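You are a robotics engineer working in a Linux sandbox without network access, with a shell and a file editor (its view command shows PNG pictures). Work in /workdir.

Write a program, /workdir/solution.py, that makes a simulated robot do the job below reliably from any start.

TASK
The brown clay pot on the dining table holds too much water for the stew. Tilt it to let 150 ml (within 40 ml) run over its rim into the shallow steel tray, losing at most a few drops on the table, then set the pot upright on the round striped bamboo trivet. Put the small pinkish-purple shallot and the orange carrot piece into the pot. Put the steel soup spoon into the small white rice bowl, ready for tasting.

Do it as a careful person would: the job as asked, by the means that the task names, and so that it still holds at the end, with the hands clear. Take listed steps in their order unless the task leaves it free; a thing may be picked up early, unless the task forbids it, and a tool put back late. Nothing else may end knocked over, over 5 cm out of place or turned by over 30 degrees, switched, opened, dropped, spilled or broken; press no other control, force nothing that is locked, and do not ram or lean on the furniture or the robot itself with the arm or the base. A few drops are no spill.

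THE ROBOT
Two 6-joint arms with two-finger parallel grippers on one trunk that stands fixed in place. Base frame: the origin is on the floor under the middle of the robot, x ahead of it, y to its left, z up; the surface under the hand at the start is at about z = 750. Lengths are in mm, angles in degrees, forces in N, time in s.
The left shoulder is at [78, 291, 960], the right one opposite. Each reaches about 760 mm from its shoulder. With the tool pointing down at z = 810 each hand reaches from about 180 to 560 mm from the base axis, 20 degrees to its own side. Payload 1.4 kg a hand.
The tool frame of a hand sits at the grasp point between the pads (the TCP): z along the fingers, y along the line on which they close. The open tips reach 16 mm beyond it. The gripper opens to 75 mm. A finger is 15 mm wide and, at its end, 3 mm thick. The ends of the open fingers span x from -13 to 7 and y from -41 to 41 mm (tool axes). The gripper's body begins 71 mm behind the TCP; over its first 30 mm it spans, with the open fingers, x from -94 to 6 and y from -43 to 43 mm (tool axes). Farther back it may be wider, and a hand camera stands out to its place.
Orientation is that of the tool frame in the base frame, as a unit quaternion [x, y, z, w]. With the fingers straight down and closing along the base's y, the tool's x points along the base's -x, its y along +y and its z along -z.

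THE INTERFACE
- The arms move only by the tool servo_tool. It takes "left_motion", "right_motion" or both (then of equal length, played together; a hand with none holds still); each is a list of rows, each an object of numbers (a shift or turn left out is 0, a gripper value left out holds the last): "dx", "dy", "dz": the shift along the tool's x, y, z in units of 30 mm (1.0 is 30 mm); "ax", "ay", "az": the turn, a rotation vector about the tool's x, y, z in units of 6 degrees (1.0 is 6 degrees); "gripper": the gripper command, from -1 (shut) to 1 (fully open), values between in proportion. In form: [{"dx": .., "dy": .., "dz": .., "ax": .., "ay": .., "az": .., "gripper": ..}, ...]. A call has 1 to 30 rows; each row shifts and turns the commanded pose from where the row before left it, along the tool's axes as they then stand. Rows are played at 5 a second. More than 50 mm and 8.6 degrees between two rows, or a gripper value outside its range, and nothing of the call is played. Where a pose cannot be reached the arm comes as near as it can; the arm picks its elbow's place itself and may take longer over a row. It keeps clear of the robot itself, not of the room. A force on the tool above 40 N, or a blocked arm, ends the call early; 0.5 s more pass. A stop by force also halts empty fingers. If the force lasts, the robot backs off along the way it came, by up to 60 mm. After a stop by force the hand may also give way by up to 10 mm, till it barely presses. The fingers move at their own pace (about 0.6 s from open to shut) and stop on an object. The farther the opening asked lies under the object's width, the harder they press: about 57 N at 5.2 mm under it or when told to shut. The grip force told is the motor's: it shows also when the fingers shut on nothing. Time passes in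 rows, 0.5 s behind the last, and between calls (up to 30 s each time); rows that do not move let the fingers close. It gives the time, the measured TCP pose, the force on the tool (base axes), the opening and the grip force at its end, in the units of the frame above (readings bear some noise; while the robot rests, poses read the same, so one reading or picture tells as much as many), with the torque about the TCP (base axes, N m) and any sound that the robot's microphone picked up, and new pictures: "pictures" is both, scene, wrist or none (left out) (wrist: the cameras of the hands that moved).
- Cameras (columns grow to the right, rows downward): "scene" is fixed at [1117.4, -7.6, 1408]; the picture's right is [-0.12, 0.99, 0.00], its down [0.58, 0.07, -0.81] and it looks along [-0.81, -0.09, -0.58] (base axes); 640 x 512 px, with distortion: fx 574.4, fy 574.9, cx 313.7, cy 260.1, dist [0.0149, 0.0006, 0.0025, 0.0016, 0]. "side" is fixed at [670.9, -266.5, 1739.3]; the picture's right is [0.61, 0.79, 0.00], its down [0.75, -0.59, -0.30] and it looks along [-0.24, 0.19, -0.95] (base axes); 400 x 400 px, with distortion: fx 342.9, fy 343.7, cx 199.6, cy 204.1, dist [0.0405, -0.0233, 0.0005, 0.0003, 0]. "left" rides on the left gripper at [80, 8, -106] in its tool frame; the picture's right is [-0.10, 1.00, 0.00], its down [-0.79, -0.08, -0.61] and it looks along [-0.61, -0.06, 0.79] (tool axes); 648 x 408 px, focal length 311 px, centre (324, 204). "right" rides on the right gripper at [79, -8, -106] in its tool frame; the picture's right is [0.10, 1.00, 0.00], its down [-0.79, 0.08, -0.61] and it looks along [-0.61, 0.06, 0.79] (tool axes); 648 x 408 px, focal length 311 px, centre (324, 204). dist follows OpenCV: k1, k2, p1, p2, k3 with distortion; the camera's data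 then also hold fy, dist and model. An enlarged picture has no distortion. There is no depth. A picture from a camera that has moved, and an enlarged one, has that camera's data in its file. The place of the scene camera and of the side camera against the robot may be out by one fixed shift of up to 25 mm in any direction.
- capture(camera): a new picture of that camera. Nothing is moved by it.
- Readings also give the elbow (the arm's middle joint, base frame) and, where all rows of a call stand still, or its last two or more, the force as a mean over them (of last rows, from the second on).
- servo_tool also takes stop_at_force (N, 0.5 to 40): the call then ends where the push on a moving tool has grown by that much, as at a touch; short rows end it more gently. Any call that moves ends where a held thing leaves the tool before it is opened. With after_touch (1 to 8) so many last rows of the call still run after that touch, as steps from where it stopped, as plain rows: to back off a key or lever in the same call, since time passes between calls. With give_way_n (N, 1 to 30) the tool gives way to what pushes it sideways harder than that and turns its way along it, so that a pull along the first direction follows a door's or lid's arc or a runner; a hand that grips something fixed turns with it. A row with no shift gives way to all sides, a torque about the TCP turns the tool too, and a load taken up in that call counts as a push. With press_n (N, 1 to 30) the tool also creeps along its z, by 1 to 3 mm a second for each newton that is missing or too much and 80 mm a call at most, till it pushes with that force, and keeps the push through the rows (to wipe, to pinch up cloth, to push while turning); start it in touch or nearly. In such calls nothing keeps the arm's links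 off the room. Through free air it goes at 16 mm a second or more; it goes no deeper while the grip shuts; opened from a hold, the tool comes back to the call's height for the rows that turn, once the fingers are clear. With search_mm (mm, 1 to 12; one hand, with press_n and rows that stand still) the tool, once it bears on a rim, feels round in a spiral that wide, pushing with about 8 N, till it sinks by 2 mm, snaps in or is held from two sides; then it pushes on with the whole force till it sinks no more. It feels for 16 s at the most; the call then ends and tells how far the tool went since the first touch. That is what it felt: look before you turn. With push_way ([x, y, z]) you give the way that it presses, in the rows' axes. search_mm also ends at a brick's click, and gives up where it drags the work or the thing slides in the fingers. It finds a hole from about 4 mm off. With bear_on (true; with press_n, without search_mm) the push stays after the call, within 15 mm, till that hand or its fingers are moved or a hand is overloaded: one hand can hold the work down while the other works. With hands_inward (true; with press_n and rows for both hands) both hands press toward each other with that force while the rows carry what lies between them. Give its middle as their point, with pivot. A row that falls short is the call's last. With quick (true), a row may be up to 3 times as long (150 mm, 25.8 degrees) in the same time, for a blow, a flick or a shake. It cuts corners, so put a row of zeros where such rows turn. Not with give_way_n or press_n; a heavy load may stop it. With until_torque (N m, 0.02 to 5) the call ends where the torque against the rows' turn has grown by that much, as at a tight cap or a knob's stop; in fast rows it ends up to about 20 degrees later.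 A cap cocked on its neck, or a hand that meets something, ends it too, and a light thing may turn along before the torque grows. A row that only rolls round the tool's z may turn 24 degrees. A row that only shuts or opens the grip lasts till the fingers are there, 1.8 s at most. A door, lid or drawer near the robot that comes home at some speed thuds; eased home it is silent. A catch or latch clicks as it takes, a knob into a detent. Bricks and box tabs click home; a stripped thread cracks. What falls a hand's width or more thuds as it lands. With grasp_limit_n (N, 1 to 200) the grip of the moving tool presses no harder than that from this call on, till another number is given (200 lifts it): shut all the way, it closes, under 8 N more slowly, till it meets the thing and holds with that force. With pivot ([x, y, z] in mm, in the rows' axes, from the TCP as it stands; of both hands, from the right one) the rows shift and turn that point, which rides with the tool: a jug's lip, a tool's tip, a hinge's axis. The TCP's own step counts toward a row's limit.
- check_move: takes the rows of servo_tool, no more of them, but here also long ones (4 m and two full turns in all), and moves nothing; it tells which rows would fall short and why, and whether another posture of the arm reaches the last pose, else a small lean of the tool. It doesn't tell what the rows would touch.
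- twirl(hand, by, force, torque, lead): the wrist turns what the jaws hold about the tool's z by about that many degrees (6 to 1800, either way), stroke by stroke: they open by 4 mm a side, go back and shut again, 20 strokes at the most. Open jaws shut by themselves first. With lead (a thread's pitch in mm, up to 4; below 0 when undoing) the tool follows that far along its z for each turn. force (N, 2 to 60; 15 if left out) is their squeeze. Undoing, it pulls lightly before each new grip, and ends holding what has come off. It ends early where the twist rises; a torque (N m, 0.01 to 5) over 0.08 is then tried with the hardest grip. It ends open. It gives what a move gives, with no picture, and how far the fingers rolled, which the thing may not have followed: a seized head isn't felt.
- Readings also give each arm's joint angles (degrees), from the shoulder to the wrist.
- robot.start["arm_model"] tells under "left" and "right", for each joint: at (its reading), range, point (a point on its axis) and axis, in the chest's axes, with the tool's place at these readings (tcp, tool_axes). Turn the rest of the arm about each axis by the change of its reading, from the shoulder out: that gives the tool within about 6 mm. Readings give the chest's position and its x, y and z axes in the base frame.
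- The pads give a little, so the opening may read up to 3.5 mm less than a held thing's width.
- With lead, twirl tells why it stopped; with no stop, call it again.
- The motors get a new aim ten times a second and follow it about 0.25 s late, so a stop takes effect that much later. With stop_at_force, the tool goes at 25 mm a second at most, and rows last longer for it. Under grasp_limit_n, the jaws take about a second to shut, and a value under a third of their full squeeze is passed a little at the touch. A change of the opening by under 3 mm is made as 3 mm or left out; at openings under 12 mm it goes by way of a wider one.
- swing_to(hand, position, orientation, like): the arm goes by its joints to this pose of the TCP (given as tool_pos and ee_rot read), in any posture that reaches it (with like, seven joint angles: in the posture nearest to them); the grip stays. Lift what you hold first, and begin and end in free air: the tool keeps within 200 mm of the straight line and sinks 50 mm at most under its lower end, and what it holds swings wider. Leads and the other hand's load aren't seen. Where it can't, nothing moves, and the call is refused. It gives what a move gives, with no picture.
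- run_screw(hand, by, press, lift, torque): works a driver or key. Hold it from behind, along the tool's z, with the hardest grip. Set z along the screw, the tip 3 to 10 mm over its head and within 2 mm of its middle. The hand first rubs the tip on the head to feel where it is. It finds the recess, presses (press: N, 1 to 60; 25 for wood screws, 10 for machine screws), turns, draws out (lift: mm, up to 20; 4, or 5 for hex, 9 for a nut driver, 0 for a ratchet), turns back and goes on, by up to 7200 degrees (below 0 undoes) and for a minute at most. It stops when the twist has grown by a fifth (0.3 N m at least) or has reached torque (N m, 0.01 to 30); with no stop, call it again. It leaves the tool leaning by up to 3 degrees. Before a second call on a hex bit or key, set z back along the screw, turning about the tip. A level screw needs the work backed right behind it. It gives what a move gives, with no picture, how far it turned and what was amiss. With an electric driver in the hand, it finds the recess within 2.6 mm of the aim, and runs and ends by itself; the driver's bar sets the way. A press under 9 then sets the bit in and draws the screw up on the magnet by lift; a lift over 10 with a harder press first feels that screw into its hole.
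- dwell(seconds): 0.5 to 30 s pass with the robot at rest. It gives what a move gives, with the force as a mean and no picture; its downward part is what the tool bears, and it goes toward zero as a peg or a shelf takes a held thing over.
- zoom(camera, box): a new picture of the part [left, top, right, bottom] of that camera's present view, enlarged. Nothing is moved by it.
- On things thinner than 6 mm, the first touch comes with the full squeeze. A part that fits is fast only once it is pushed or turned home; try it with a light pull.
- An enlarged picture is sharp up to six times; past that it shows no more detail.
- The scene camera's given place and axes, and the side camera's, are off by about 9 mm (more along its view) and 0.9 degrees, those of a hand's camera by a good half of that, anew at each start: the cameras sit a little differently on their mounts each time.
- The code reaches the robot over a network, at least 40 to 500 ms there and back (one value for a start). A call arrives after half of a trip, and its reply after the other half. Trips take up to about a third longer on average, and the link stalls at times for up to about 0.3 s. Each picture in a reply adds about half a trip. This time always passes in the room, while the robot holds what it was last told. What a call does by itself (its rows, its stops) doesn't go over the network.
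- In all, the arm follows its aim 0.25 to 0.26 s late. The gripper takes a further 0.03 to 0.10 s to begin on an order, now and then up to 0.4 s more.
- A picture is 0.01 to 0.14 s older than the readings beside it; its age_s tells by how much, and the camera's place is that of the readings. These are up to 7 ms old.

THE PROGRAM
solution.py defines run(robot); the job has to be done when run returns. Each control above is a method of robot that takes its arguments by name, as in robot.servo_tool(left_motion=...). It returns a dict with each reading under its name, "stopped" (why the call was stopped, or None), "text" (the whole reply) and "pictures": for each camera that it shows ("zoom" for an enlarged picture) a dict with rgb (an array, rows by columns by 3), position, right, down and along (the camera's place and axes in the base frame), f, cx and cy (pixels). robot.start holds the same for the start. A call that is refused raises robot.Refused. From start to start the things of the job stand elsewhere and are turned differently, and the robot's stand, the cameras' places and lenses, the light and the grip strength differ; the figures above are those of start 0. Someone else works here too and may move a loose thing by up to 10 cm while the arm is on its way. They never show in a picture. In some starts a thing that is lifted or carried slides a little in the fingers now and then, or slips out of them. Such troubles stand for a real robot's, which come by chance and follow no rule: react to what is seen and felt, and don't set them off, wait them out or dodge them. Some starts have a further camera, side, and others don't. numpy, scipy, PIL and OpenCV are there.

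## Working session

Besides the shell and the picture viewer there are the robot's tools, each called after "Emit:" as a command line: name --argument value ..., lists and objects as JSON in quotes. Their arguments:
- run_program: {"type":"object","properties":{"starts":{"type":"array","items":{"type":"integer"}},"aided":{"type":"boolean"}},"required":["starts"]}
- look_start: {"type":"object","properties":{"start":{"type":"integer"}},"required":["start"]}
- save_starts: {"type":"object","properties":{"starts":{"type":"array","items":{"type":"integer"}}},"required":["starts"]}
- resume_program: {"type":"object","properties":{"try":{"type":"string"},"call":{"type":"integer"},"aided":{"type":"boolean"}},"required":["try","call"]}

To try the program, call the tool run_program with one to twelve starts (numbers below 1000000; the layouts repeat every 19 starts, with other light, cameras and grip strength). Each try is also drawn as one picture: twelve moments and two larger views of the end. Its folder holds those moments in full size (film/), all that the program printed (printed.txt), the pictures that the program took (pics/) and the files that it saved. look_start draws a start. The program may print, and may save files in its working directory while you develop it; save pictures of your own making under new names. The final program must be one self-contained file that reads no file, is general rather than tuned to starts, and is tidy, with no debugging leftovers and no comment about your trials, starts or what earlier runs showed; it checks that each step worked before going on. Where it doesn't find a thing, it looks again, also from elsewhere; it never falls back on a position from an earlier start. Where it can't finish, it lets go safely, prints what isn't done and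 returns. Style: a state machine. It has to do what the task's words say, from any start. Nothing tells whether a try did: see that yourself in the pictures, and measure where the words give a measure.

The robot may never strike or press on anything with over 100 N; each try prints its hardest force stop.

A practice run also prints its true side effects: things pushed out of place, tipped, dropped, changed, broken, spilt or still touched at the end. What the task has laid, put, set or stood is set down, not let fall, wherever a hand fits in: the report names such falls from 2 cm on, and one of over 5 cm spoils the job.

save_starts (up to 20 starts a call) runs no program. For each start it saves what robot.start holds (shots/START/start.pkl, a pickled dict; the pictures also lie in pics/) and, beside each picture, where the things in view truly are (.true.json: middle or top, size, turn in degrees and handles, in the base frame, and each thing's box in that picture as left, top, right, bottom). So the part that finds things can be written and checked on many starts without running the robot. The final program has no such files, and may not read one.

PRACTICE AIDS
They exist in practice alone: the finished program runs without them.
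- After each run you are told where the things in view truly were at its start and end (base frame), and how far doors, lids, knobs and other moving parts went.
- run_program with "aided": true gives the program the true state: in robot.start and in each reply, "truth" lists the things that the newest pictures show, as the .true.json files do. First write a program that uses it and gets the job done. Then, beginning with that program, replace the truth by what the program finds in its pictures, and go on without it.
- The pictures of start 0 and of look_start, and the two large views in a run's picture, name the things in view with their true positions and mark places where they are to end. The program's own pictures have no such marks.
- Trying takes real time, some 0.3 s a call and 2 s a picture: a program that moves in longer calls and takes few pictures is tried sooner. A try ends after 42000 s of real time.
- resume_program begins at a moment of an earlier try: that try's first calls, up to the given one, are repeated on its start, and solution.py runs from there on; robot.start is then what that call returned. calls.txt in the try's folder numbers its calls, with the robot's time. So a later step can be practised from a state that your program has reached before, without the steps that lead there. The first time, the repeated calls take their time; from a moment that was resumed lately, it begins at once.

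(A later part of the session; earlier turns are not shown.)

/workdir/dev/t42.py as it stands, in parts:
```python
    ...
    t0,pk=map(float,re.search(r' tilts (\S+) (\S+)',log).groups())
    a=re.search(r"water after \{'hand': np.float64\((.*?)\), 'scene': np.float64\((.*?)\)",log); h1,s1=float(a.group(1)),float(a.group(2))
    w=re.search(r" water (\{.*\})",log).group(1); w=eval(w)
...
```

Emit:
run_program --starts '[427,429,433,442,443,444,445,449,451,437,439,440]'

```text
start 427: the program ran to its end; ended at 201 s after 135 calls; force stops 0; side effects: none; picture: runs/015_start427/film.png
truly, at the start (base frame, mm): clay pot middle [470.0, 40.0, 780.0], turned 90.0 degrees; steel tray middle [442.0, -235.0, 759.0], turned -21.0 degrees; bamboo trivet middle [300.0, 273.0, 754.0], turned 106.0 degrees; shallot middle [516.0, 270.0, 778.0], turned 79.0 degrees; carrot piece middle [520.0, 229.0, 775.0], turned 90.0 degrees; soup spoon middle [298.0, 53.0, 754.0], turned 56.0 degrees; rice bowl middle [520.0, 240.0, 782.0], turned 90.0 degrees; yellow mango middle [320.0, 450.0, 778.0], turned 160.0 degrees; dinner plate middle [480.0, 520.0, 760.0], turned 90.0 degrees
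truly, at the end (base frame, mm): clay pot middle [300.0, 278.0, 788.0], turned 141.0 degrees; steel tray middle [442.0, -235.0, 759.0], turned -21.0 degrees; bamboo trivet middle [300.0, 273.0, 754.0], turned 106.0 degrees; shallot middle [323.0, 276.0, 777.0], turned 18.0 degrees; carrot piece middle [277.0, 281.0, 775.0], turned 19.0 degrees; soup spoon middle [543.0, 230.0, 796.0], turned 150.0 degrees; rice bowl middle [517.0, 240.0, 782.0], turned 85.0 degrees; yellow mango middle [320.0, 450.0, 778.0], turned 160.0 degrees; yellow mango middle [310.0, 730.0, 778.0], turned 100.0 degrees; dinner plate middle [480.0, 520.0, 760.0], turned 90.0 degrees; knotted fruit bag middle [443.0, 720.0, 790.0], turned 89.0 degrees
About 130 ml have been poured.
The job is done.

start 429: the program ran to its end; ended at 183 s after 123 calls; force stops 0; side effects: none; picture: runs/015_start429/film.png
truly, at the start (base frame, mm): clay pot middle [562.0, -10.0, 780.0], turned -83.0 degrees; steel tray middle [495.0, -311.0, 759.0], turned -21.0 degrees; bamboo trivet middle [375.0, 226.0, 754.0], turned -1.0 degrees; shallot middle [566.0, 220.0, 778.0], turned 79.0 degrees; carrot piece middle [570.0, 179.0, 775.0], turned 90.0 degrees; soup spoon middle [361.0, 41.0, 754.0], turned -6.0 degrees; rice bowl middle [570.0, 190.0, 782.0], turned 90.0 degrees; yellow mango middle [370.0, 400.0, 778.0], turned 160.0 degrees
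truly, at the end (base frame, mm): clay pot middle [372.0, 224.0, 788.0], turned -69.0 degrees; steel tray middle [495.0, -311.0, 759.0], turned -21.0 degrees; bamboo trivet middle [375.0, 226.0, 754.0], turned -1.0 degrees; shallot middle [404.0, 229.0, 776.0], turned 8.0 degrees; carrot piece middle [346.0, 229.0, 775.0], turned 108.0 degrees; soup spoon middle [566.0, 214.0, 794.0], turned -105.0 degrees; rice bowl middle [562.0, 191.0, 782.0], turned 82.0 degrees; yellow mango middle [370.0, 400.0, 778.0], turned 160.0 degrees; yellow mango middle [360.0, 680.0, 778.0], turned 100.0 degrees; knotted fruit bag middle [493.0, 670.0, 790.0], turned 89.0 degrees; dinner plate middle [530.0, 470.0, 760.0], turned 90.0 degrees
Trouble: the right arm was stopped: stopped in row 6 (right hand): the arm was blocked; the commanded pose is now the measured one.
About 150 ml have been poured.
The job is done.

start 433: the program ran to its end; ended at 551 s after 493 calls; force stops 0; side effects: none; picture: runs/015_start433/film.png
truly, at the start (base frame, mm): clay pot middle [531.0, -24.0, 780.0], turned -98.0 degrees; steel tray middle [454.0, -347.0, 759.0], turned -29.0 degrees; bamboo trivet middle [237.0, 135.0, 754.0], turned -170.0 degrees; shallot middle [466.0, 220.0, 778.0], turned 79.0 degrees; carrot piece middle [470.0, 179.0, 775.0], turned 90.0 degrees; soup spoon middle [249.0, -55.0, 754.0], turned -32.0 degrees; rice bowl middle [470.0, 190.0, 782.0], turned 90.0 degrees; yellow mango middle [270.0, 400.0, 778.0], turned 160.0 degrees; dinner plate middle [430.0, 470.0, 760.0], turned 90.0 degrees
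truly, at the end (base frame, mm): clay pot middle [243.0, 140.0, 788.0], turned -75.0 degrees; steel tray middle [453.0, -348.0, 759.0], turned -28.0 degrees; bamboo trivet middle [237.0, 135.0, 754.0], turned -170.0 degrees; shallot middle [266.0, 148.0, 777.0], turned 42.0 degrees; carrot piece middle [221.0, 133.0, 775.0], turned 28.0 degrees; soup spoon middle [477.0, 164.0, 798.0], turned 112.0 degrees; rice bowl middle [484.0, 143.0, 782.0], turned 81.0 degrees; yellow mango middle [270.0, 400.0, 778.0], turned 160.0 degrees; dinner plate middle [430.0, 470.0, 760.0], turned 90.0 degrees
truly, parts that move: rice cooker lid turns from 0 (shut) to 92 (open) degrees: -0 at the start, -0 to -0 on the way, -0 at the end
About 126 ml have been poured.
Trouble: the right arm was stopped: stopped in row 5 (right hand): the held thing left the tool; the commanded pose is now the measured one.
Trouble: the spoon has slipped out of the fingers.
Trouble: the spoon is not to be seen in the rice bowl.
Trouble: the spoon is not to be seen.
Trouble: the spoon is not to be seen.
Trouble: the spoon is not where it was.
Trouble: the spoon is not where it was.
Trouble: the spoon is not to be seen.
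Not done: put the spoon into the rice bowl.

start 442: the program ran to its end; ended at 239 s after 130 calls; force stops 0; side effects: none; picture: runs/015_start442/film.png
truly, at the start (base frame, mm): clay pot middle [444.0, -9.0, 780.0], turned -158.0 degrees; steel tray middle [422.0, -286.0, 759.0], turned 86.0 degrees; bamboo trivet middle [267.0, 223.0, 754.0], turned -9.0 degrees; shallot middle [466.0, 220.0, 778.0], turned 79.0 degrees; carrot piece middle [470.0, 179.0, 775.0], turned 90.0 degrees; soup spoon middle [232.0, -125.0, 754.0], turned -39.0 degrees; rice bowl middle [470.0, 190.0, 782.0], turned 90.0 degrees; yellow mango middle [270.0, 400.0, 778.0], turned 160.0 degrees; dinner plate middle [430.0, 470.0, 760.0], turned 90.0 degrees; white basket middle [640.0, 330.0, 778.0], turned 90.0 degrees; chayote middle [670.0, 350.0, 784.0], turned 50.0 degrees
truly, at the end (base frame, mm): clay pot middle [270.0, 223.0, 788.0], turned -123.0 degrees; steel tray middle [422.0, -286.0, 759.0], turned 86.0 degrees; bamboo trivet middle [267.0, 223.0, 754.0], turned -9.0 degrees; shallot middle [296.0, 224.0, 777.0], turned 30.0 degrees; carrot piece middle [248.0, 225.0, 775.0], turned 21.0 degrees; soup spoon middle [478.0, 169.0, 795.0], turned 109.0 degrees; rice bowl middle [468.0, 191.0, 782.0], turned 87.0 degrees; yellow mango middle [270.0, 400.0, 778.0], turned 160.0 degrees; yellow mango middle [260.0, 680.0, 778.0], turned 100.0 degrees; knotted fruit bag middle [393.0, 670.0, 790.0], turned 89.0 degrees; dinner plate middle [430.0, 470.0, 760.0], turned 90.0 degrees; baby food flask middle [506.0, 790.0, 882.0], turned 90.0 degrees
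About 140 ml have been poured.
The job is done.

start 443: the program ran to its end; ended at 131 s after 112 calls; force stops 0; side effects: none; picture: runs/015_start443/film.png
truly, at the start (base frame, mm): clay pot middle [535.0, -7.0, 780.0], turned -154.0 degrees; steel tray middle [449.0, -327.0, 759.0], turned 116.0 degrees; bamboo trivet middle [287.0, 153.0, 754.0], turned 11.0 degrees; shallot middle [466.0, 220.0, 778.0], turned 79.0 degrees; carrot piece middle [470.0, 179.0, 775.0], turned 90.0 degrees; soup spoon middle [227.0, -40.0, 754.0], turned 68.0 degrees; rice bowl middle [470.0, 190.0, 782.0], turned 90.0 degrees; yellow mango middle [270.0, 400.0, 778.0], turned 160.0 degrees; dinner plate middle [430.0, 470.0, 760.0], turned 90.0 degrees
truly, at the end (base frame, mm): clay pot middle [290.0, 153.0, 788.0], turned -112.0 degrees; steel tray middle [449.0, -327.0, 759.0], turned 116.0 degrees; bamboo trivet middle [287.0, 153.0, 754.0], turned 11.0 degrees; shallot middle [315.0, 162.0, 777.0], turned 40.0 degrees; carrot piece middle [268.0, 147.0, 775.0], turned 39.0 degrees; soup spoon middle [227.0, -40.0, 754.0], turned 68.0 degrees; rice bowl middle [467.0, 192.0, 782.0], turned 86.0 degrees; yellow mango middle [270.0, 400.0, 778.0], turned 160.0 degrees; yellow mango middle [260.0, 680.0, 778.0], turned 100.0 degrees; knotted fruit bag middle [393.0, 670.0, 790.0], turned 89.0 degrees; dinner plate middle [430.0, 470.0, 760.0], turned 90.0 degrees
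About 125 ml have been poured.
Trouble: no hand can reach the spoon.
Trouble: no hand can reach the spoon.
Trouble: no hand can reach the spoon.
Trouble: no hand can reach the spoon.
Trouble: no hand can reach the spoon.
Trouble: no hand can reach the spoon.
Trouble: no hand can reach the spoon.
Not done: put the spoon into the rice bowl.

start 444: the program ran to its end; ended at 176 s after 130 calls; force stops 0; side effects: none; picture: runs/015_start444/film.png
truly, at the start (base frame, mm): clay pot middle [550.0, -11.0, 780.0], turned -15.0 degrees; steel tray middle [591.0, -260.0, 759.0], turned -90.0 degrees; bamboo trivet middle [393.0, 204.0, 754.0], turned 175.0 degrees; shallot middle [566.0, 220.0, 778.0], turned 79.0 degrees; carrot piece middle [570.0, 179.0, 775.0], turned 90.0 degrees; soup spoon middle [385.0, -187.0, 754.0], turned -145.0 degrees; rice bowl middle [570.0, 190.0, 782.0], turned 90.0 degrees; yellow mango middle [370.0, 400.0, 778.0], turned 160.0 degrees
truly, at the end (base frame, mm): clay pot middle [403.0, 218.0, 788.0], turned 41.0 degrees; steel tray middle [591.0, -260.0, 759.0], turned -90.0 degrees; bamboo trivet middle [393.0, 204.0, 754.0], turned 175.0 degrees; shallot middle [425.0, 223.0, 776.0], turned -2.0 degrees; carrot piece middle [378.0, 215.0, 775.0], turned 7.0 degrees; soup spoon middle [591.0, 209.0, 796.0], turned -141.0 degrees; rice bowl middle [566.0, 191.0, 782.0], turned 84.0 degrees; yellow mango middle [370.0, 400.0, 778.0], turned 160.0 degrees; knotted fruit bag middle [493.0, 670.0, 790.0], turned 89.0 degrees; dinner plate middle [530.0, 470.0, 760.0], turned 90.0 degrees
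About 160 ml have been poured.
The job is done.

start 445: the program ran to its end; ended at 173 s after 115 calls; force stops 0; side effects: none; picture: runs/015_start445/film.png
truly, at the start (base frame, mm): clay pot middle [375.0, 22.0, 780.0], turned -176.0 degrees; steel tray middle [424.0, -281.0, 759.0], turned -78.0 degrees; bamboo trivet middle [282.0, 208.0, 754.0], turned -83.0 degrees; shallot middle [466.0, 220.0, 778.0], turned 79.0 degrees; carrot piece middle [470.0, 179.0, 775.0], turned 90.0 degrees; soup spoon middle [251.0, -197.0, 754.0], turned 91.0 degrees; rice bowl middle [470.0, 190.0, 782.0], turned 90.0 degrees; yellow mango middle [270.0, 400.0, 778.0], turned 160.0 degrees; dinner plate middle [430.0, 470.0, 760.0], turned 90.0 degrees
truly, at the end (base frame, mm): clay pot middle [277.0, 210.0, 788.0], turned -112.0 degrees; steel tray middle [424.0, -281.0, 759.0], turned -78.0 degrees; bamboo trivet middle [282.0, 208.0, 754.0], turned -83.0 degrees; shallot middle [302.0, 207.0, 777.0], turned 19.0 degrees; carrot piece middle [253.0, 214.0, 775.0], turned 38.0 degrees; soup spoon middle [479.0, 159.0, 797.0], turned 98.0 degrees; rice bowl middle [468.0, 190.0, 782.0], turned 85.0 degrees; yellow mango middle [270.0, 400.0, 778.0], turned 160.0 degrees; yellow mango middle [260.0, 680.0, 778.0], turned 100.0 degrees; knotted fruit bag middle [393.0, 670.0, 790.0], turned 89.0 degrees; dinner plate middle [430.0, 470.0, 760.0], turned 90.0 degrees
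About 138 ml have been poured.
The job is done.

start 449: the program ran to its end; ended at 165 s after 123 calls; force stops 0; side effects: none; picture: runs/015_start449/film.png
truly, at the start (base frame, mm): clay pot middle [470.0, 40.0, 780.0], turned 90.0 degrees; steel tray middle [552.0, -275.0, 759.0], turned 44.0 degrees; bamboo trivet middle [330.0, 240.0, 754.0], turned 90.0 degrees; shallot middle [516.0, 270.0, 778.0], turned 79.0 degrees; carrot piece middle [520.0, 229.0, 775.0], turned 90.0 degrees; soup spoon middle [305.0, 59.0, 754.0], turned -23.0 degrees; rice bowl middle [520.0, 240.0, 782.0], turned 90.0 degrees; yellow mango middle [320.0, 450.0, 778.0], turned 160.0 degrees; dinner plate middle [480.0, 520.0, 760.0], turned 90.0 degrees
truly, at the end (base frame, mm): clay pot middle [329.0, 244.0, 788.0], turned 122.0 degrees; steel tray middle [552.0, -275.0, 759.0], turned 44.0 degrees; bamboo trivet middle [330.0, 240.0, 754.0], turned 90.0 degrees; shallot middle [356.0, 244.0, 777.0], turned 9.0 degrees; carrot piece middle [305.0, 247.0, 775.0], turned -1.0 degrees; soup spoon middle [520.0, 217.0, 795.0], turned 100.0 degrees; rice bowl middle [515.0, 240.0, 782.0], turned 86.0 degrees; yellow mango middle [320.0, 450.0, 778.0], turned 160.0 degrees; yellow mango middle [310.0, 730.0, 778.0], turned 100.0 degrees; dinner plate middle [480.0, 520.0, 760.0], turned 90.0 degrees; knotted fruit bag middle [443.0, 720.0, 790.0], turned 89.0 degrees
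About 142 ml have been poured.
The job is done.

start 451: the program ran to its end; ended at 170 s after 113 calls; force stops 0; side effects: none; picture: runs/015_start451/film.png
truly, at the start (base frame, mm): clay pot middle [393.0, 47.0, 780.0], turned -172.0 degrees; steel tray middle [378.0, -233.0, 759.0], turned 12.0 degrees; bamboo trivet middle [266.0, 247.0, 754.0], turned 91.0 degrees; shallot middle [466.0, 270.0, 778.0], turned 79.0 degrees; carrot piece middle [470.0, 229.0, 775.0], turned 90.0 degrees; soup spoon middle [240.0, -20.0, 754.0], turned 90.0 degrees; rice bowl middle [470.0, 240.0, 782.0], turned 90.0 degrees; yellow mango middle [270.0, 450.0, 778.0], turned 160.0 degrees; dinner plate middle [430.0, 520.0, 760.0], turned 90.0 degrees
truly, at the end (base frame, mm): clay pot middle [268.0, 256.0, 788.0], turned -107.0 degrees; steel tray middle [378.0, -233.0, 759.0], turned 12.0 degrees; bamboo trivet middle [266.0, 247.0, 754.0], turned 91.0 degrees; shallot middle [295.0, 257.0, 777.0], turned 20.0 degrees; carrot piece middle [246.0, 255.0, 775.0], turned 0.0 degrees; soup spoon middle [498.0, 245.0, 796.0], turned -170.0 degrees; rice bowl middle [469.0, 240.0, 782.0], turned 87.0 degrees; yellow mango middle [270.0, 450.0, 778.0], turned 160.0 degrees; dinner plate middle [430.0, 520.0, 760.0], turned 90.0 degrees
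About 142 ml have been poured.
The job is done.

start 437: the program ran to its end; ended at 390 s after 267 calls; force stops 0; side effects: none; picture: runs/015_start437/film.png
truly, at the start (base frame, mm): clay pot middle [539.0, -16.0, 780.0], turned 78.0 degrees; steel tray middle [429.0, -312.0, 759.0], turned -64.0 degrees; bamboo trivet middle [340.0, 140.0, 754.0], turned 1.0 degrees; shallot middle [566.0, 220.0, 778.0], turned 79.0 degrees; carrot piece middle [570.0, 179.0, 775.0], turned 90.0 degrees; soup spoon middle [368.0, -60.0, 754.0], turned -45.0 degrees; rice bowl middle [570.0, 190.0, 782.0], turned 90.0 degrees; yellow mango middle [370.0, 400.0, 778.0], turned 160.0 degrees
truly, at the end (base frame, mm): clay pot middle [344.0, 144.0, 788.0], turned 78.0 degrees; steel tray middle [419.0, -318.0, 759.0], turned -63.0 degrees; bamboo trivet middle [340.0, 140.0, 754.0], turned 1.0 degrees; shallot middle [358.0, 156.0, 776.0], turned 16.0 degrees; carrot piece middle [324.0, 128.0, 775.0], turned 40.0 degrees; soup spoon middle [568.0, 166.0, 795.0], turned 99.0 degrees; rice bowl middle [564.0, 193.0, 782.0], turned 85.0 degrees; yellow mango middle [370.0, 400.0, 778.0], turned 160.0 degrees; yellow mango middle [360.0, 680.0, 778.0], turned 100.0 degrees; knotted fruit bag middle [493.0, 670.0, 790.0], turned 89.0 degrees; dinner plate middle [530.0, 470.0, 760.0], turned 90.0 degrees
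Trouble: the right arm was stopped: stopped in row 16 (right hand): the held thing left the tool; the commanded pose is now the measured one.
Trouble: the pot has slipped out of the fingers.
Trouble: the right arm was stopped: stopped in row 13 (right hand): the held thing left the tool; the commanded pose is now the measured one.
Trouble: the pot has slipped out of the fingers.
Trouble: the right arm was stopped: stopped in row 8 (right hand): the held thing left the tool; the commanded pose is now the measured one.
Trouble: the pot has slipped out of the fingers.
Trouble: the right arm was stopped: stopped in row 8 (right hand): the arm was blocked; the commanded pose is now the measured one.
Trouble: the right arm was stopped: stopped in row 1 (right hand): the arm was blocked; the commanded pose is now the measured one.
About 142 ml have been poured.
The job is done.

start 439: the program ran to its end; ended at 265 s after 158 calls; force stops 0; side effects: none; picture: runs/015_start439/film.png
truly, at the start (base frame, mm): clay pot middle [520.0, 40.0, 780.0], turned 90.0 degrees; steel tray middle [463.0, -247.0, 759.0], turned 63.0 degrees; bamboo trivet middle [373.0, 265.0, 754.0], turned 161.0 degrees; shallot middle [566.0, 270.0, 778.0], turned 79.0 degrees; carrot piece middle [570.0, 229.0, 775.0], turned 90.0 degrees; soup spoon middle [375.0, 78.0, 754.0], turned 134.0 degrees; rice bowl middle [570.0, 240.0, 782.0], turned 90.0 degrees; yellow mango middle [370.0, 450.0, 778.0], turned 160.0 degrees
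truly, at the end (base frame, mm): clay pot middle [375.0, 261.0, 788.0], turned -141.0 degrees; steel tray middle [463.0, -247.0, 759.0], turned 63.0 degrees; bamboo trivet middle [373.0, 265.0, 754.0], turned 161.0 degrees; shallot middle [404.0, 261.0, 777.0], turned 11.0 degrees; carrot piece middle [352.0, 261.0, 775.0], turned 9.0 degrees; soup spoon middle [590.0, 247.0, 795.0], turned -171.0 degrees; rice bowl middle [565.0, 242.0, 782.0], turned 83.0 degrees; yellow mango middle [370.0, 450.0, 778.0], turned 160.0 degrees; dinner plate middle [530.0, 520.0, 760.0], turned 90.0 degrees
Trouble: the left arm was stopped: stopped in row 11 (left hand): the held thing left the tool; the commanded pose is now the measured one.
Trouble: the pot has slipped out of the fingers.
About 149 ml have been poured.
The job is done.

start 440: the program ran to its end; ended at 169 s after 149 calls; force stops 0; side effects: none; picture: runs/015_start440/film.png
truly, at the start (base frame, mm): clay pot middle [529.0, 37.0, 780.0], turned 92.0 degrees; steel tray middle [473.0, -237.0, 759.0], turned 21.0 degrees; bamboo trivet middle [332.0, 292.0, 754.0], turned -86.0 degrees; shallot middle [566.0, 270.0, 778.0], turned 79.0 degrees; carrot piece middle [570.0, 229.0, 775.0], turned 90.0 degrees; soup spoon middle [394.0, 11.0, 754.0], turned 106.0 degrees; rice bowl middle [570.0, 240.0, 782.0], turned 90.0 degrees; yellow mango middle [370.0, 450.0, 778.0], turned 160.0 degrees; dinner plate middle [530.0, 520.0, 760.0], turned 90.0 degrees
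truly, at the end (base frame, mm): clay pot middle [332.0, 278.0, 788.0], turned -169.0 degrees; steel tray middle [473.0, -237.0, 759.0], turned 20.0 degrees; bamboo trivet middle [332.0, 292.0, 754.0], turned -86.0 degrees; shallot middle [353.0, 283.0, 776.0], turned -11.0 degrees; carrot piece middle [306.0, 274.0, 776.0], turned 120.0 degrees; soup spoon middle [588.0, 234.0, 795.0], turned 159.0 degrees; rice bowl middle [564.0, 240.0, 782.0], turned 90.0 degrees; yellow mango middle [370.0, 450.0, 778.0], turned 160.0 degrees; yellow mango middle [360.0, 730.0, 778.0], turned 100.0 degrees; dinner plate middle [530.0, 520.0, 760.0], turned 90.0 degrees; knotted fruit bag middle [493.0, 720.0, 790.0], turned 89.0 degrees
About 138 ml have been poured.
The job is done.
```

```bash
cd /workdir/dev; for r in ../runs/015_*; do echo $(basename $r) $(grep -h -e ' water ' $r/log.txt | sed 's/np.float64//g; s/\.[0-9]*)/)/g' | cut -d' ' -f3- | tr -d "'(){}") ; grep -h -e plumb -e tilts $r/log.txt | cut -d' ' -f3- | tr '\n' ';'; echo; done
```

```text
015_start427 water scene: 470, side: 446, hand: 499 water after hand: 368, scene: 340 [130.04 130.87]
plumb 4.76 0.88 4.57;plumb 11.82 12.00 11.83;plumb 15.09 15.34 15.12;tilts 15.55 30.42;plumb 1.06 0.56 1.01;plumb 2.35 0.52 2.16;
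015_start429 water scene: 488, side: 508, hand: 495 water after hand: 355, scene: 329 [159.16 140.03]
plumb 11.95 12.25 11.99;plumb 14.68 14.94 14.71;tilts 15.14 30.06;
015_start433 water scene: 482, side: 468, hand: 499 water after hand: 370, scene: 359 [123.29 128.87]
plumb 12.12 11.72 12.07;plumb 14.95 14.86 14.94;tilts 15.36 30.11;plumb 3.84 0.36 3.43;
015_start437 water scene: 491, side: 463, hand: 493 water after hand: 353, scene: 346 [144.25 139.20]
plumb 2.31 1.48 2.12;plumb 11.47 11.96 11.54;plumb 3.92 1.37 3.81;plumb 11.57 11.99 11.61;plumb 14.93 15.53 15.00;tilts 15.41 30.03;plumb 1.64 0.10 1.51;
015_start439 water scene: 477, side: 475, hand: 491 water after hand: 348, scene: 323 [154.95 143.33]
plumb 12.55 12.53 12.54;plumb 14.90 15.63 14.99;tilts 15.43 30.42;plumb 1.27 0.26 1.13;
015_start440 water scene: 483, side: 389, hand: 496 water after hand: 361, scene: 343 [140.46 134.65]
plumb 12.94 12.30 12.86;plumb 14.76 15.34 14.83;tilts 15.24 30.15;plumb 3.69 0.54 3.55;
015_start442 water scene: 484, side: None, hand: 492 water after hand: 354, scene: 342 [142.03 137.93]
plumb 3.52 1.65 3.43;plumb 2.68 1.33 2.57;plumb 11.16 11.53 11.20;plumb 14.76 15.01 14.79;tilts 15.22 30.23;plumb 1.93 0.15 1.76;plumb 2.12 0.77 2.02;
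015_start443 water scene: 486, side: None, hand: 502 water after hand: 388, scene: 351 [135.22 114.25]
plumb 4.78 1.90 4.64;plumb 11.68 11.03 11.61;plumb 13.86 14.58 13.95;tilts 14.40 29.96;
015_start444 water scene: 486, side: 466, hand: 491 water after hand: 333, scene: 323 [162.41 157.80]
plumb 11.62 12.22 11.71;plumb 15.05 15.60 15.12;tilts 15.54 30.21;
015_start445 water scene: 480, side: 476, hand: 490 water after hand: 350, scene: 345 [135.14 140.70]
plumb 2.43 1.72 2.36;plumb 12.76 12.32 12.71;plumb 14.71 15.64 14.81;tilts 15.24 30.39;plumb 2.22 0.78 2.09;plumb 2.72 0.24 2.51;
015_start449 water scene: 484, side: 469, hand: 493 water after hand: 355, scene: 338 [146.76 137.74]
plumb 13.11 12.19 13.00;plumb 14.67 15.51 14.77;tilts 15.20 30.20;
015_start451 water scene: 485, side: 474, hand: 493 water after hand: 359, scene: 335 [149.65 133.67]
plumb 12.88 12.05 12.77;plumb 13.86 15.05 14.02;tilts 14.45 30.24;
```

```bash
cd /workdir/dev; grep -v -e truth -e zoomed -e '^left' -e '^right' ../runs/015_start437/log.txt | cut -c1-190 | awk '/STATE lift_pot/{f=1} /STATE spot_food/{f=0} f' | sed 's/the commanded pose is now.*//' | head -150
```

```text
35.3 #30 STATE lift_pot
38.4 #31    . right [470.9   8.2 820.2] F [  1.    1.6 -14.5] w 2.70 57.50 
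38.4 #31 moved right 11 short [ 0.1 -1.3  0.2  0.6 -0.5  0.1] miss [-1.6  1.4  9.5] q [ 37.  50.  70.  40.  80. -40.]
38.4 #31 STATE level_pot
38.4 #32 hold [ -7.4 -70.3  -9.6] [ 3.4  0.  -0. ] 0.98 2.70
38.4 #33 room [-2.9  0.9 -5.3] 1.59 0.89
38.4 #33 align right [-0.6  0.2  5.3] 0.40
38.4 #33 watch [539.  -13.2 795.8] 1.57 {'scene': 506, 'hand': 517}
42.0 #34    . right [472.3   8.9 834.8] F [  6.9   4.4 -10.6] w 2.70 57.20 
42.0 #34 moved right 6 short [ 0.  -1.   0.2  0.6  0.  -0. ] miss [-1.1 -0.6  7.2] q [ 37.  48.  70.  41.  81. -40.]
42.0 #34 STATE carry_to_tray
42.0 #36 direction 210.00 -84.90 -0.12
42.0 #36 carry [0 -137.76] -0.18
47.6 #37 STOPPED stopped in row 16 (right hand): the held thing left the tool; 
47.6 #37    . right [508.9 -20.8 882.4] F [ 1.4  1.5 -0.5] w 0.00 43.50 [stopped in row 16 (right hand): the held thing left the tool; 
48.8 #38 TROUBLE the right arm was stopped: stopped in row 16 (right hand): the held thing left the tool; 
48.8 #38 STATE recover
49.9 #39    . right [508.7 -20.4 882.4] F [0.4 0.3 0.9] w 0.00 44.30 
49.9 #39 TROUBLE the pot has slipped out of the fingers
49.9 #39 STATE recover
49.9 #39 STATE survey
55.8 #40    . right [ 223.3 -515.7 1001.7] F [ 2.1 -0.7  0.1] w 0.00 44.00 
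55.8 #40 moved right 25 short [-0.   0.   0.  -0.2  0.1 -0. ] miss [ 0.1 -0.8 -0.2] q [-52.  -3. 102.  68.  91.  -2.]
55.8 #54 STATE take_pot
55.8 #56 pot plan 0.31
72.2 #57    . right [453.  -22.9 883. ] F [-6.8 -4.4 -0.5] w 34.00 0.00 
72.2 #57 moved right 23 short [-0.   0.   0.3  0.3  0.1 -0.1] miss [-1.9 -1.8 -1.6] q [35. 36. 80. 40. 88. -9.]
72.2 #58 look pot [528.  -62.9 808.6] 0.97 0.61
72.2 #58 align right [ 0.4 -0.2 -1.4] 0.10
72.2 #59 room [-1.6  1.5  1.8] 0.16 0.97
76.1 #60    . right [472.6  -7.4 800. ] F [-4.2 -3.5  0.6] w 34.00 0.10 
76.1 #60 moved right 9 short [ 0.   0.  -0.1 -0.2 -0.1 -0. ] miss [0.8 1.5 0.5] q [36. 49. 77. 31. 88. -9.]
76.1 #61 at rim [-0.6  1.2  0.2] 0.71
78.8 #62    . right [478.7  -6.6 801.6] F [-3.1 -1.9 -0.2] w 2.70 56.90 
78.8 #62 closed 2.70
78.8 #62 STATE lift_pot
81.9 #63    . right [478.1  -8.3 818.2] F [ -1.9  -1.4 -13.9] w 2.70 57.20 
81.9 #63 moved right 11 short [ 0.1 -0.6 -1.1  1.6 -0.1  0.4] miss [-0.   1.9  9.3] q [ 36.  48.  75.  34.  91. -11.]
81.9 #63 STATE level_pot
81.9 #64 hold [ -6.9 -70.4 -12.3] [ 3.1  0.7 -0. ] 0.98 2.70
81.9 #65 room [-1.5  0.9 -2.8] 1.19 0.84
81.9 #65 align right [-0.3  0.5  2.8] 0.20
81.9 #65 watch [528.9 -64.5 796.6] 1.17 {'scene': 490, 'hand': 493}
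85.3 #66    . right [476.9  -8.8 829.5] F [  0.   -0.5 -13.5] w 2.70 57.00 
85.3 #66 moved right 6 short [ 0.  -1.1 -0.3  0.6  0.2 -0.1] miss [ 1.5  0.5 10.1] q [ 36.  46.  75.  35.  91. -11.]
85.3 #66 STATE carry_to_tray
85.3 #68 direction 210.00 -84.85 -0.06
85.3 #68 carry [0 -106.09] -0.15
90.5 #69 STOPPED stopped in row 13 (right hand): the held thing left the tool; 
90.5 #69    . right [530.  -96.7 856.2] F [ 1.  -0.7  0.2] w 0.00 44.20 [stopped in row 13 (right hand): the held thing left the tool; 
91.7 #70 TROUBLE the right arm was stopped: stopped in row 13 (right hand): the held thing left the tool; 
91.7 #70 STATE recover
92.8 #71    . right [529.9 -96.4 856.2] F [1.  0.3 0.5] w 0.00 44.40 
92.8 #71 TROUBLE the pot has slipped out of the fingers
92.8 #71 STATE recover
92.8 #71 STATE survey
98.3 #72    . right [ 223.1 -515.3 1001.6] F [ 2.3 -2.5  1.1] w 0.00 43.50 
98.3 #72 moved right 23 short [-0.   0.1 -0.1 -0.   0.   0.1] miss [ 0.3 -0.3 -0.3] q [-52.  -3. 102.  68.  92.  -2.]
98.3 #86 STATE take_pot
98.3 #88 pot plan 0.31
114.5 #89    . right [475.  -51.2 881.1] F [-3.7 -4.1 -0.3] w 34.00 0.00 
114.5 #89 moved right 22 short [ 0.   0.1 -0.1 -0.  -0.2 -0.4] miss [ 0.1  0.5 -0.1] q [ 32.  39.  76.  44. 101.  25.]
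114.5 #90 look pot [ 518.7 -128.9  807. ] 0.94 0.69
114.5 #90 align right [ 0.2  0.1 -3. ] 0.30
114.5 #91 room [-1.8  1.   1.1] 0.03 0.97
118.6 #92    . right [505.8 -48.6 799.4] F [-6.5 -2.5  0.2] w 34.00 0.00 
118.6 #92 moved right 9 short [-0.1  0.4 -0.6  0.5  0.   0.1] miss [ 0.7 -0.6 -1. ] q [ 31.  51.  74.  34. 100.  23.]
118.6 #93 at rim [-0.2 -1.5  1.4] 0.73
121.1 #94    . right [510.5 -52.8 798.3] F [-2.2 -1.6  0.7] w 2.70 57.10 
121.1 #94 closed 2.70
121.1 #94 STATE lift_pot
124.2 #95    . right [512.2 -52.1 817.5] F [  0.6  -0.7 -11.6] w 2.70 57.50 
124.2 #95 moved right 11 short [ 0.1 -0.9  0.3  0.6  0.1  0.1] miss [-1.9 -0.3  6. ] q [ 31.  51.  69.  39. 102.  21.]
124.2 #95 STATE level_pot
124.2 #96 hold [ -5.4 -70.1 -15.6] [ 2.9  0.6 -0. ] 1.00 2.70
124.2 #97 room [ 2.3  1.7 -2.8] 0.73 0.65
124.2 #97 align right [0.3 0.2 2.8] 0.20
124.2 #97 watch [ 519.1 -127.6  801.5] 0.74 {'scene': 504, 'hand': 482}
127.6 #98    . right [512.9 -50.9 827. ] F [  2.4   0.6 -12.6] w 2.70 57.10 
127.6 #98 moved right 6 short [ 0.1 -1.2  0.6  0.2  0.8 -0. ] miss [-0.6 -1.4  7.3] q [ 31.  51.  67.  41. 102.  21.]
127.6 #98 STATE carry_to_tray
127.6 #101 direction 210.00 -85.56 0.00
127.6 #101 carry [0 -66.81] -0.12
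132.6 #102 STOPPED stopped in row 8 (right hand): the held thing left the tool; 
ri
132.6 #102    . right [ 545.7 -132.   857.8] F [ 0.  -0.3  0.5] w 0.00 40.00 [stopped in row 8 (right hand): the held thing left the tool; 
133.7 #103 TROUBLE the right arm was stopped: stopped in row 8 (right hand): the held thing left the tool; 
133.7 #103 STATE recover
134.8 #104    . right [ 545.6 -131.6  857.8] F [0.7 0.4 0.3] w 0.00 39.70 
134.8 #104 TROUBLE the pot has slipped out of the fingers
134.8 #104 STATE recover
134.8 #104 STATE survey
140.2 #105    . right [ 224.6 -513.9  998.3] F [ 2.7 -2.3  0.7] w 0.00 40.40 
140.2 #105 moved right 22 short [ 0.1  0.  -0.2  0.2  0.2 -0.1] miss [-0.1 -0.2  0.7] q [-51.  -3. 102.  67.  91.  -2.]
140.2 #122 STATE take_pot
140.2 #128 pot plan 0.33
160.9 #129    . right [493.2 -78.2 878.9] F [-4.7 -3.5 -0.2] w 34.00 0.00 
160.9 #129 moved right 21 short [ 0.1 -0.2  0.5 -0.3 -0.2 -0. ] miss [-1.2  0.6 -0.7] q [ 29.  41.  73.  47. 103.  33.]
160.9 #130 look pot [ 519.9 -160.4  819.6] 0.95 0.57
160.9 #130 align right [8.  3.9 9.6] 74.00
160.9 #131 room [-15.9  -9.5 -12.9] 1.88 0.56
165.0 #132    . right [521.4 -80.9 798.5] F [-7.5 -3.2  0.1] w 34.00 0.00 
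165.0 #132 moved right 9 short [-0.1  0.3 -0.5  0.3  0.2  0.1] miss [ 1.4 -0.8 -0.1] q [ 27.  51.  72.  36. 102.  30.]
165.0 #133 at rim [-8.5 -1.5 14.6] 0.51
167.6 #134    . right [513.8 -82.9 810.2] F [ 4.7  2.  -1.7] w 34.00 0.00 
167.6 #134 moved right 5 short [ 0.  -0.4  0.2 -0.1  0.3  0.2] miss [ 0.6 -0.3  2.7] q [ 27.  49.  74.  37. 102.  31.]
169.6 #135    . right [511.9 -91.4 810.9] F [ 5.1  2.5 -0.3] w 3.10 57.60 
169.6 #135 closed 3.10
169.6 #135 STATE lift_pot
172.7 #136    . right [513.2 -89.7 840.8] F [  6.5   3.6 -11.2] w 2.70 57.10 
172.7 #136 moved right 11 short [-0.3 -0.8  0.2 -0.2 -0.9  0.2] miss [1.2 0.4 5. ] q [ 28.  39.  86.  27. 106.  29.]
172.7 #136 STATE level_pot
172.7 #137 hold [-12.6 -69.7  -5.1] [-7.4  0.4 -0. ] 0.98 2.70
172.7 #138 room [15.6 12.  -3.2] 3.79 0.59
172.7 #138 align right [0.  0.  3.2] 0.10
172.7 #138 watch [ 515.6 -164.1  812. ] 3.80 {'scene': 491, 'hand': 491}
176.2 #139    . right [511.9 -89.4 843.6] F [ -5.7  -3.7 -10.4] w 2.70 56.80 
176.2 #139 moved right 6 short [ 0.1  0.3 -0.4  0.3  0.7  0. ] miss [ 1.1 -0.8 -0.4] q [ 29.  41.  83.  31. 108.  29.]
176.2 #139 STATE carry_to_tray
176.2 #141 direction 0.00 85.82 -37.54
176.2 #141 STATE pass_pot
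176.2 #143 carry [0 15.69] 0.13
181.6 #144    . right [500.1 -87.8 834.7] F [  7.4   4.5 -12.5] w 2.70 57.10 
181.6 #144 moved right 7 short [-0.2 -0.6  0.4  0.1 -0.7 -0.3] miss [-1.3 -0.1  2.8] q [ 29.  38.  91.  23. 103.  15.]
181.6 #145 hold [-13.1 -70.2  -4.3] [ 0.1  0.1 -0. ] 1.00 2.70
181.6 #146 room [15.4 11.3 -1.5] 0.36 0.66
181.6 #146 align right [-0.3  0.2  1.5] 0.30
181.6 #146 watch [ 521.2 -161.6  809.6] 0.45 {'scene': 488, 'hand': 480}
186.8 #147    . right [497.  -85.8 805. ] F [3.1 2.2 3. ] w 2.70 56.60 
186.8 #147 moved right 15 short [ 0.1  0.4  0.  -0.4  0.7  0.1] miss [ 1.  -1.3 -2.4] q [ 29.  40.  94.  17. 102.  14.]
188.1 #148    . right [496.9 -85.9 804.8] F [1.7 0.6 2. ] w 33.80 0.00 
190.2 #149    . right [455.3 -91.6 881.4] F [4.9 2.  0.2] w 33.80 0.10 
190.2 #149 moved right 6 short [-0.   0.6 -0.5 -0.1 -0.1  0. ] miss [ 2.   1.4 -1.5] q [ 31.  25.  99.  27. 103.  16.]
190.2 #149 STATE take_pot
190.2 #151 pot plan -1.68
193.5 #152    . right [ 501.6 -226.9  876. ] F [4.1 0.7 0.6] w 33.80 0.10 
193.5 #152 moved right 5 short [ 0.3  0.1  0.5 -0.4  0.2  0.2] miss [-1.9  1.5 -3.1] q [ 10.  20. 112.  10.  92.  -0.]
193.5 #153 look pot [ 518.9 -161.1  809.5] 0.92 0.76
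193.5 #153 align right [ 0.2 -0.2 -0.5] 0.10
193.5 #154 room [16.8 12.2  1.5] 0.10 0.86
198.3 #155    . right [ 530.1 -230.7  801.7] F [-4.5  1.1  1.6] w 33.80 0.00 
198.3 #155 moved right 12 short [-0.  -0.1  0.2 -0.4  0.  -0. ] miss [ 0.8 -0.   0.8] q [  9.  34. 109.  -1.  91.  -1.]
198.3 #156 at rim [-1.4  0.1 -0.5] 0.76
200.7 #157    . right [ 531.  -226.5  802.5] F [-2.5 -1.3  2.7] w 2.90 57.10 
200.7 #157 closed 2.90
200.7 #157 STATE lift_pot
203.9 #158    . right [ 529.8 -227.3  821.4] F [  1.4   0.3 -14.4] w 2.70 57.40 
203.9 #158 moved right 11 short [-0.  -0.8 -0.4  0.8 -0.1 -0.1] miss [1.3 0.3 6.7] q [  8.  32. 108.   3.  89.  -1.]
203.9 #158 STATE level_pot
203.9 #159 hold [ -7.3  69.3 -10.3] [-3.   0.3  0. ] 0.98 2.70
```

```bash
cd /workdir/dev; grep -v -e truth -e zoomed -e '^left' -e '^right' -e '^ri' ../runs/015_start437/log.txt | cut -c1-170 | awk '/#159 hold/{f=1} /STATE spot_food/{f=0} f' | sed 's/the commanded pose is now.*//' | head -90; echo; grep -v -e truth -e zoomed -e '^left' -e '^right' -e '^ri' ../runs/015_start429/log.txt | cut -c1-170 | grep -B12 -A12 STOPPED | sed 's/the commanded pose is now.*//'
```

```text
203.9 #159 hold [ -7.3  69.3 -10.3] [-3.   0.3  0. ] 0.98 2.70
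203.9 #160 room [-0.7 -0.3 -2.1] 1.21 0.78
203.9 #160 align right [-0.1 -0.3  2.1] 0.10
203.9 #160 watch [ 518.3 -161.9  796.6] 1.20 {'scene': 508, 'hand': 517}
207.4 #161    . right [ 528.4 -228.5  835.8] F [  0.2  -0.1 -14.4] w 2.70 56.30 
207.4 #161 moved right 6 short [-0.1 -0.8 -0.4  0.7 -0.7  0.1] miss [1.5 1.4 7.1] q [  8.  29. 108.   5.  89.  -1.]
207.4 #161 STATE carry_to_tray
207.4 #169 direction 170.00 75.82 -0.20
207.4 #169 carry [0 70.41] -0.12
218.4 #170    . right [348.  223.8 843.3] F [ -5.6 -10.2  -9.5] w 2.70 57.10 
218.4 #170 moved right 22 short [-0.1  0.9 -0.5  0.6 -1.  -0. ] miss [-2.9 -0.5 -6.5] q [ 59.  56.  59.  28.  78. -17.]
218.4 #171 hold [-8.1 70.  -9. ] [-0.1 -0.3  0. ] 1.00 2.70
218.4 #172 room [11.7 -1.4 -5.4] 1.54 0.48
218.4 #172 align right [ 0.4 -2.2  0. ] 3.90
218.4 #172 plumb 2.31 1.48 2.12
218.4 #173 confirm tray [10.4  0.9 -0.8] 0.53
218.4 #173 STATE pour
223.0 #174    . right [336.8 227.1 841.8] F [  4.4   7.9 -12. ] w 2.70 57.20 
223.0 #174 moved right 8 short [-0.  -0.7  0.   0.4  0.1  0.1] miss [ 0.5 -0.5  6.2] q [ 63.  52.  68.  20.  86. -21.]
223.0 #175 hold [-8.3 70.3 -8.8] [ 0. -0. -0.] 1.00 2.70
223.0 #175 align right [-0.4  0.5  0. ] 0.50
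223.0 #175 plumb 11.47 11.96 11.54
226.8 #176 STOPPED stopped in row 8 (right hand): the arm was blocked; 
r
226.8 #176    . right [330.3 221.1 837.4] F [ 0.6  0.6 -0.6] w 2.70 57.00 [stops so far: 1 stopped in row 8 (right hand): the arm was blocked; 
227.9 #177 TROUBLE the right arm was stopped: stopped in row 8 (right hand): the arm was blocked; 
227.9 #177 STATE recover
229.6 #178 STOPPED stopped in row 1 (right hand): the arm was blocked; 
229.6 #178    . right [329.  219.1 835.8] F [-0.5  0.1 -0.7] w 2.70 56.60 [stops so far: 2 stopped in row 1 (right hand): the arm was blocked; 
230.8 #179 TROUBLE the right arm was stopped: stopped in row 1 (right hand): the arm was blocked; 
230.8 #179 STATE recover
231.8 #180    . right [329.7 220.3 838.7] F [-1.8 -3.2 -9.4] w 2.70 56.80 [stops so far: 2]
231.8 #180 STATE level_pot
231.8 #181 hold [-8.6 70.3 -8.8] [ 0.3  0.1 -0. ] 0.98 2.70
231.8 #182 room [-1.6 -1.2 -6.4] 14.13 0.62
231.8 #182 align right [-0.   0.2  6.4] 0.60
231.8 #182 watch [276.  215.9 793.2] 14.17 {'scene': 489, 'hand': 489}
236.2 #183    . right [331.3 220.4 846.8] F [ -6.4  -8.5 -10.3] w 2.70 57.50 [stops so far: 2]
236.2 #183 moved right 10 short [-0.1  0.2 -0.7  1.  -0.8 -0. ] miss [-2.1 -0.1  0.5] q [ 60.  52.  65.  25.  77. -18.]
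236.2 #183 STATE carry_to_tray
236.2 #185 direction 160.00 43.46 -0.51
236.2 #185 carry [0 -10.36] -0.04
244.3 #186    . right [ 551.9 -375.9  833.7] F [ -7.4   4.4 -10.6] w 2.70 56.50 [stops so far: 2]
244.3 #186 moved right 29 short [-0.1  0.1 -0.3  0.8 -0.4  0.4] miss [-2.   0.9  0.6] q [-16.  52.  64.  59.  55. -87.]
244.3 #187 hold [-3.2 69.1 -5. ] [-0.5 -0.7  0. ] 1.00 2.70
244.3 #188 room [-1.3  0.3  2.8] 3.85 0.55
244.3 #188 align right [2.4 1.2 0. ] 2.60
244.3 #188 plumb 3.92 1.37 3.81
244.3 #189 confirm tray [2.5 1.7 0.1] 0.91
244.3 #189 STATE pour
248.8 #190    . right [ 541.5 -367.3  841.5] F [  0.2  -0.4 -11. ] w 2.70 57.20 [stops so far: 2]
248.8 #190 moved right 8 short [ 0.1 -1.   0.6  0.1 -0.   0.5] miss [-1.8  1.2  4.9] q [-14.  39.  86.  39.  58. -83.]
248.8 #191 hold [-3.1 68.9 -5.2] [ 0.  -0.1  0. ] 1.00 2.70
248.8 #191 align right [-0.3  0.3  0. ] 0.20
248.8 #191 plumb 11.57 11.99 11.61
252.0 #192    . right [ 538.  -365.4  847.1] F [  6.2  -2.  -10.9] w 2.70 56.40 [stops so far: 2]
252.0 #192 moved right 8 short [ 0.1 -0.8  0.8 -0.2  0.2  0.2] miss [-2.6  0.8  1.9] q [-14.  35.  92.  32.  59. -83.]
252.0 #193 hold [-2.9 68.5 -5.7] [0. 0. 0.] 1.00 2.70
252.0 #193 align right [-0.5  0.3  0. ] 0.30
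252.0 #193 plumb 14.93 15.53 15.00
252.0 #194 confirm tray [-3.5 -1.6 -2.2] 0.92
252.0 #194 tilts 15.41 30.03
258.3 #195    . right [ 532.5 -368.   848.3] F [-6.   3.  -9.3] w 2.70 57.30 [stops so far: 2]
258.3 #195 moved right 21 short [ 0.1 -0.1  0.1  0.  -0.4  0.4] miss [-0.2  1.7  1. ] q [-14.  34.  94.  32.  59. -83.]
264.6 #197    . right [ 547.2 -372.9  836.9] F [-6.   2.4 -9.7] w 2.70 56.90 [stops so far: 2]
264.6 #197 moved right 10 short [-0.   0.   0.   0.2 -0.5  0.3] miss [-1.   1.4  0.4] q [-14.  51.  64.  60.  58. -84.]
264.6 #197 STATE check_pour
266.5 #199 hold [-3.3 69.2 -4.9] [ 0.  -0.1  0. ] 1.00 2.70
266.5 #200 room [-2.1  2.7  2.4] 1.96 0.60
266.5 #200 align right [ 1.1 -0.9 -2.4] 3.90
266.5 #200 watch [ 484.2 -347.5  811.7] 1.62 {'scene': 347, 'hand': 352}
266.5 #200 losses [] 150.01
266.5 #200 STATE stand_pot
266.5 #204 stand 0.06
266.5 #204 carry [0 9.88] -0.14
276.3 #205    . right [410.6 139.4 839.2] F [-5.3 -6.1 -9.8] w 2.70 57.00 [stops so far: 2]
276.3 #205 moved right 25 short [ 0.3 -0.3  0.1  0.2  0.2  0.1] miss [-2.1  1.1  2.1] q [ 48.  51.  68.  29.  72. -26.]
276.3 #206 hold [-2.8 68.5 -5.6] [-0.1  0.1 -0. ] 1.00 2.70
276.3 #207 room [16.4  0.1  2.6] 1.68 0.42
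276.3 #207 align right [ 0.2 -1.5  0. ] 1.70
276.3 #207 plumb 1.64 0.10 1.51
276.3 #208 confirm trivet [-1.1  0.1 -2.7] 0.63
282.3 #209    . right [405.5 144.6 820.9] F [4.2 4.8 2.5] w 2.70 57.20 [stops so far: 2]
282.3 #209 moved right 15 short [ 0.   0.1  1.2 -1.1 -0.5  0.2] miss [-3.2 -0.9 -5.7] q [ 49.  51.  72.  23.  72. -25.]
283.6 #210    . right [403.  144.7 819.3] F [ 1.6 -0.4  1.1] w 33.80 0.10 [stops so far: 2]
285.7 #211    . right [394.3  96.7 885.7] F [ 4.5  3.9 -0.4] w 33.80 0.00 [stops so far: 2]
285.7 #211 moved right 6 short [-0.3 -0.6  0.5 -1.   0.6 -0.4] miss [ 5.  -1.   2.7] q [ 45.  38.  79.  31.  69. -28.]
285.7 #211 STATE check_pot
285.7 #212 look pot [345.9 138.9 819.6] 1.00 0.72
285.7 #212 align right [-0.3  0.7  1.6] 1.00

26.2 #25 moved right 9 short [-0.   0.7 -0.8 -0.   0.2  0.2] miss [ 2.4  0.6 -2.1] q [ 32.  52.  71.  39.  68. -65.]
26.2 #26 at rim [ 0.1 -1.  -1.6] 0.61
28.2 #27    . right [495.7   0.2 806.4] F [-1.5 -0.6  0.8] w 2.70 53.30 
28.2 #27 closed 2.70
28.2 #27 STATE lift_pot
31.1 #28    . right [499.3   1.6 825.6] F [  5.4   2.6 -12.8] w 2.70 52.90 
31.1 #28 moved right 11 short [-0.  -1.1  0.2  1.4 -0.3  0.2] miss [-4.2 -1.4  7.6] q [ 32.  49.  71.  39.  69. -66.]
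31.1 #28 STATE level_pot
31.1 #29 hold [ -4.4 -69.6  -9.7] [ 3.5 -0.3  0. ] 0.96 2.70
31.1 #30 room [-3.3  2.6 -4.1] 1.42 0.81
31.1 #30 align right [-0.8  0.7  4.1] 0.70
31.1 #30 watch [568.2  -7.8 796.1] 1.36 {'scene': 504, 'hand': 514}
34.4 #31 STOPPED stopped in row 6 (right hand): the arm was blocked; 
34.4 #31    . right [483.   -8.4 816. ] F [-2.  -1.2 -2.6] w 2.70 52.50 [stops so far: 1 stopped in row 6 (right hand): the arm was blocked; 
35.3 #32 TROUBLE the right arm was stopped: stopped in row 6 (right hand): the arm was blocked; 
35.3 #32 STATE recover
36.3 #33    . right [488.2  -6.4 818.7] F [-4.2 -1.  -9.2] w 2.70 53.00 [stops so far: 1]
36.3 #33 STATE level_pot
36.3 #34 hold [ -4.7 -69.9  -8.9] [-0.1 -0.8  0. ] 0.96 2.70
36.3 #35 room [-0.8  2.6 -0.3] 3.95 0.80
36.3 #35 align right [ 0.4 -0.1  0.3] 0.60
36.3 #35 watch [556.3 -16.1 787.1] 4.09 {'scene': 402, 'hand': 604}
39.0 #36    . right [492.2  -2.7 843.2] F [  8.2   4.  -10.3] w 2.70 53.40 [stops so far: 1]
39.0 #36 moved right 6 short [-0.2 -0.9  0.3  1.3 -0.4  0. ] miss [-3.7 -3.4  5.3] q [ 33.  45.  74.  39.  71. -65.]
39.0 #36 STATE carry_to_tray
```

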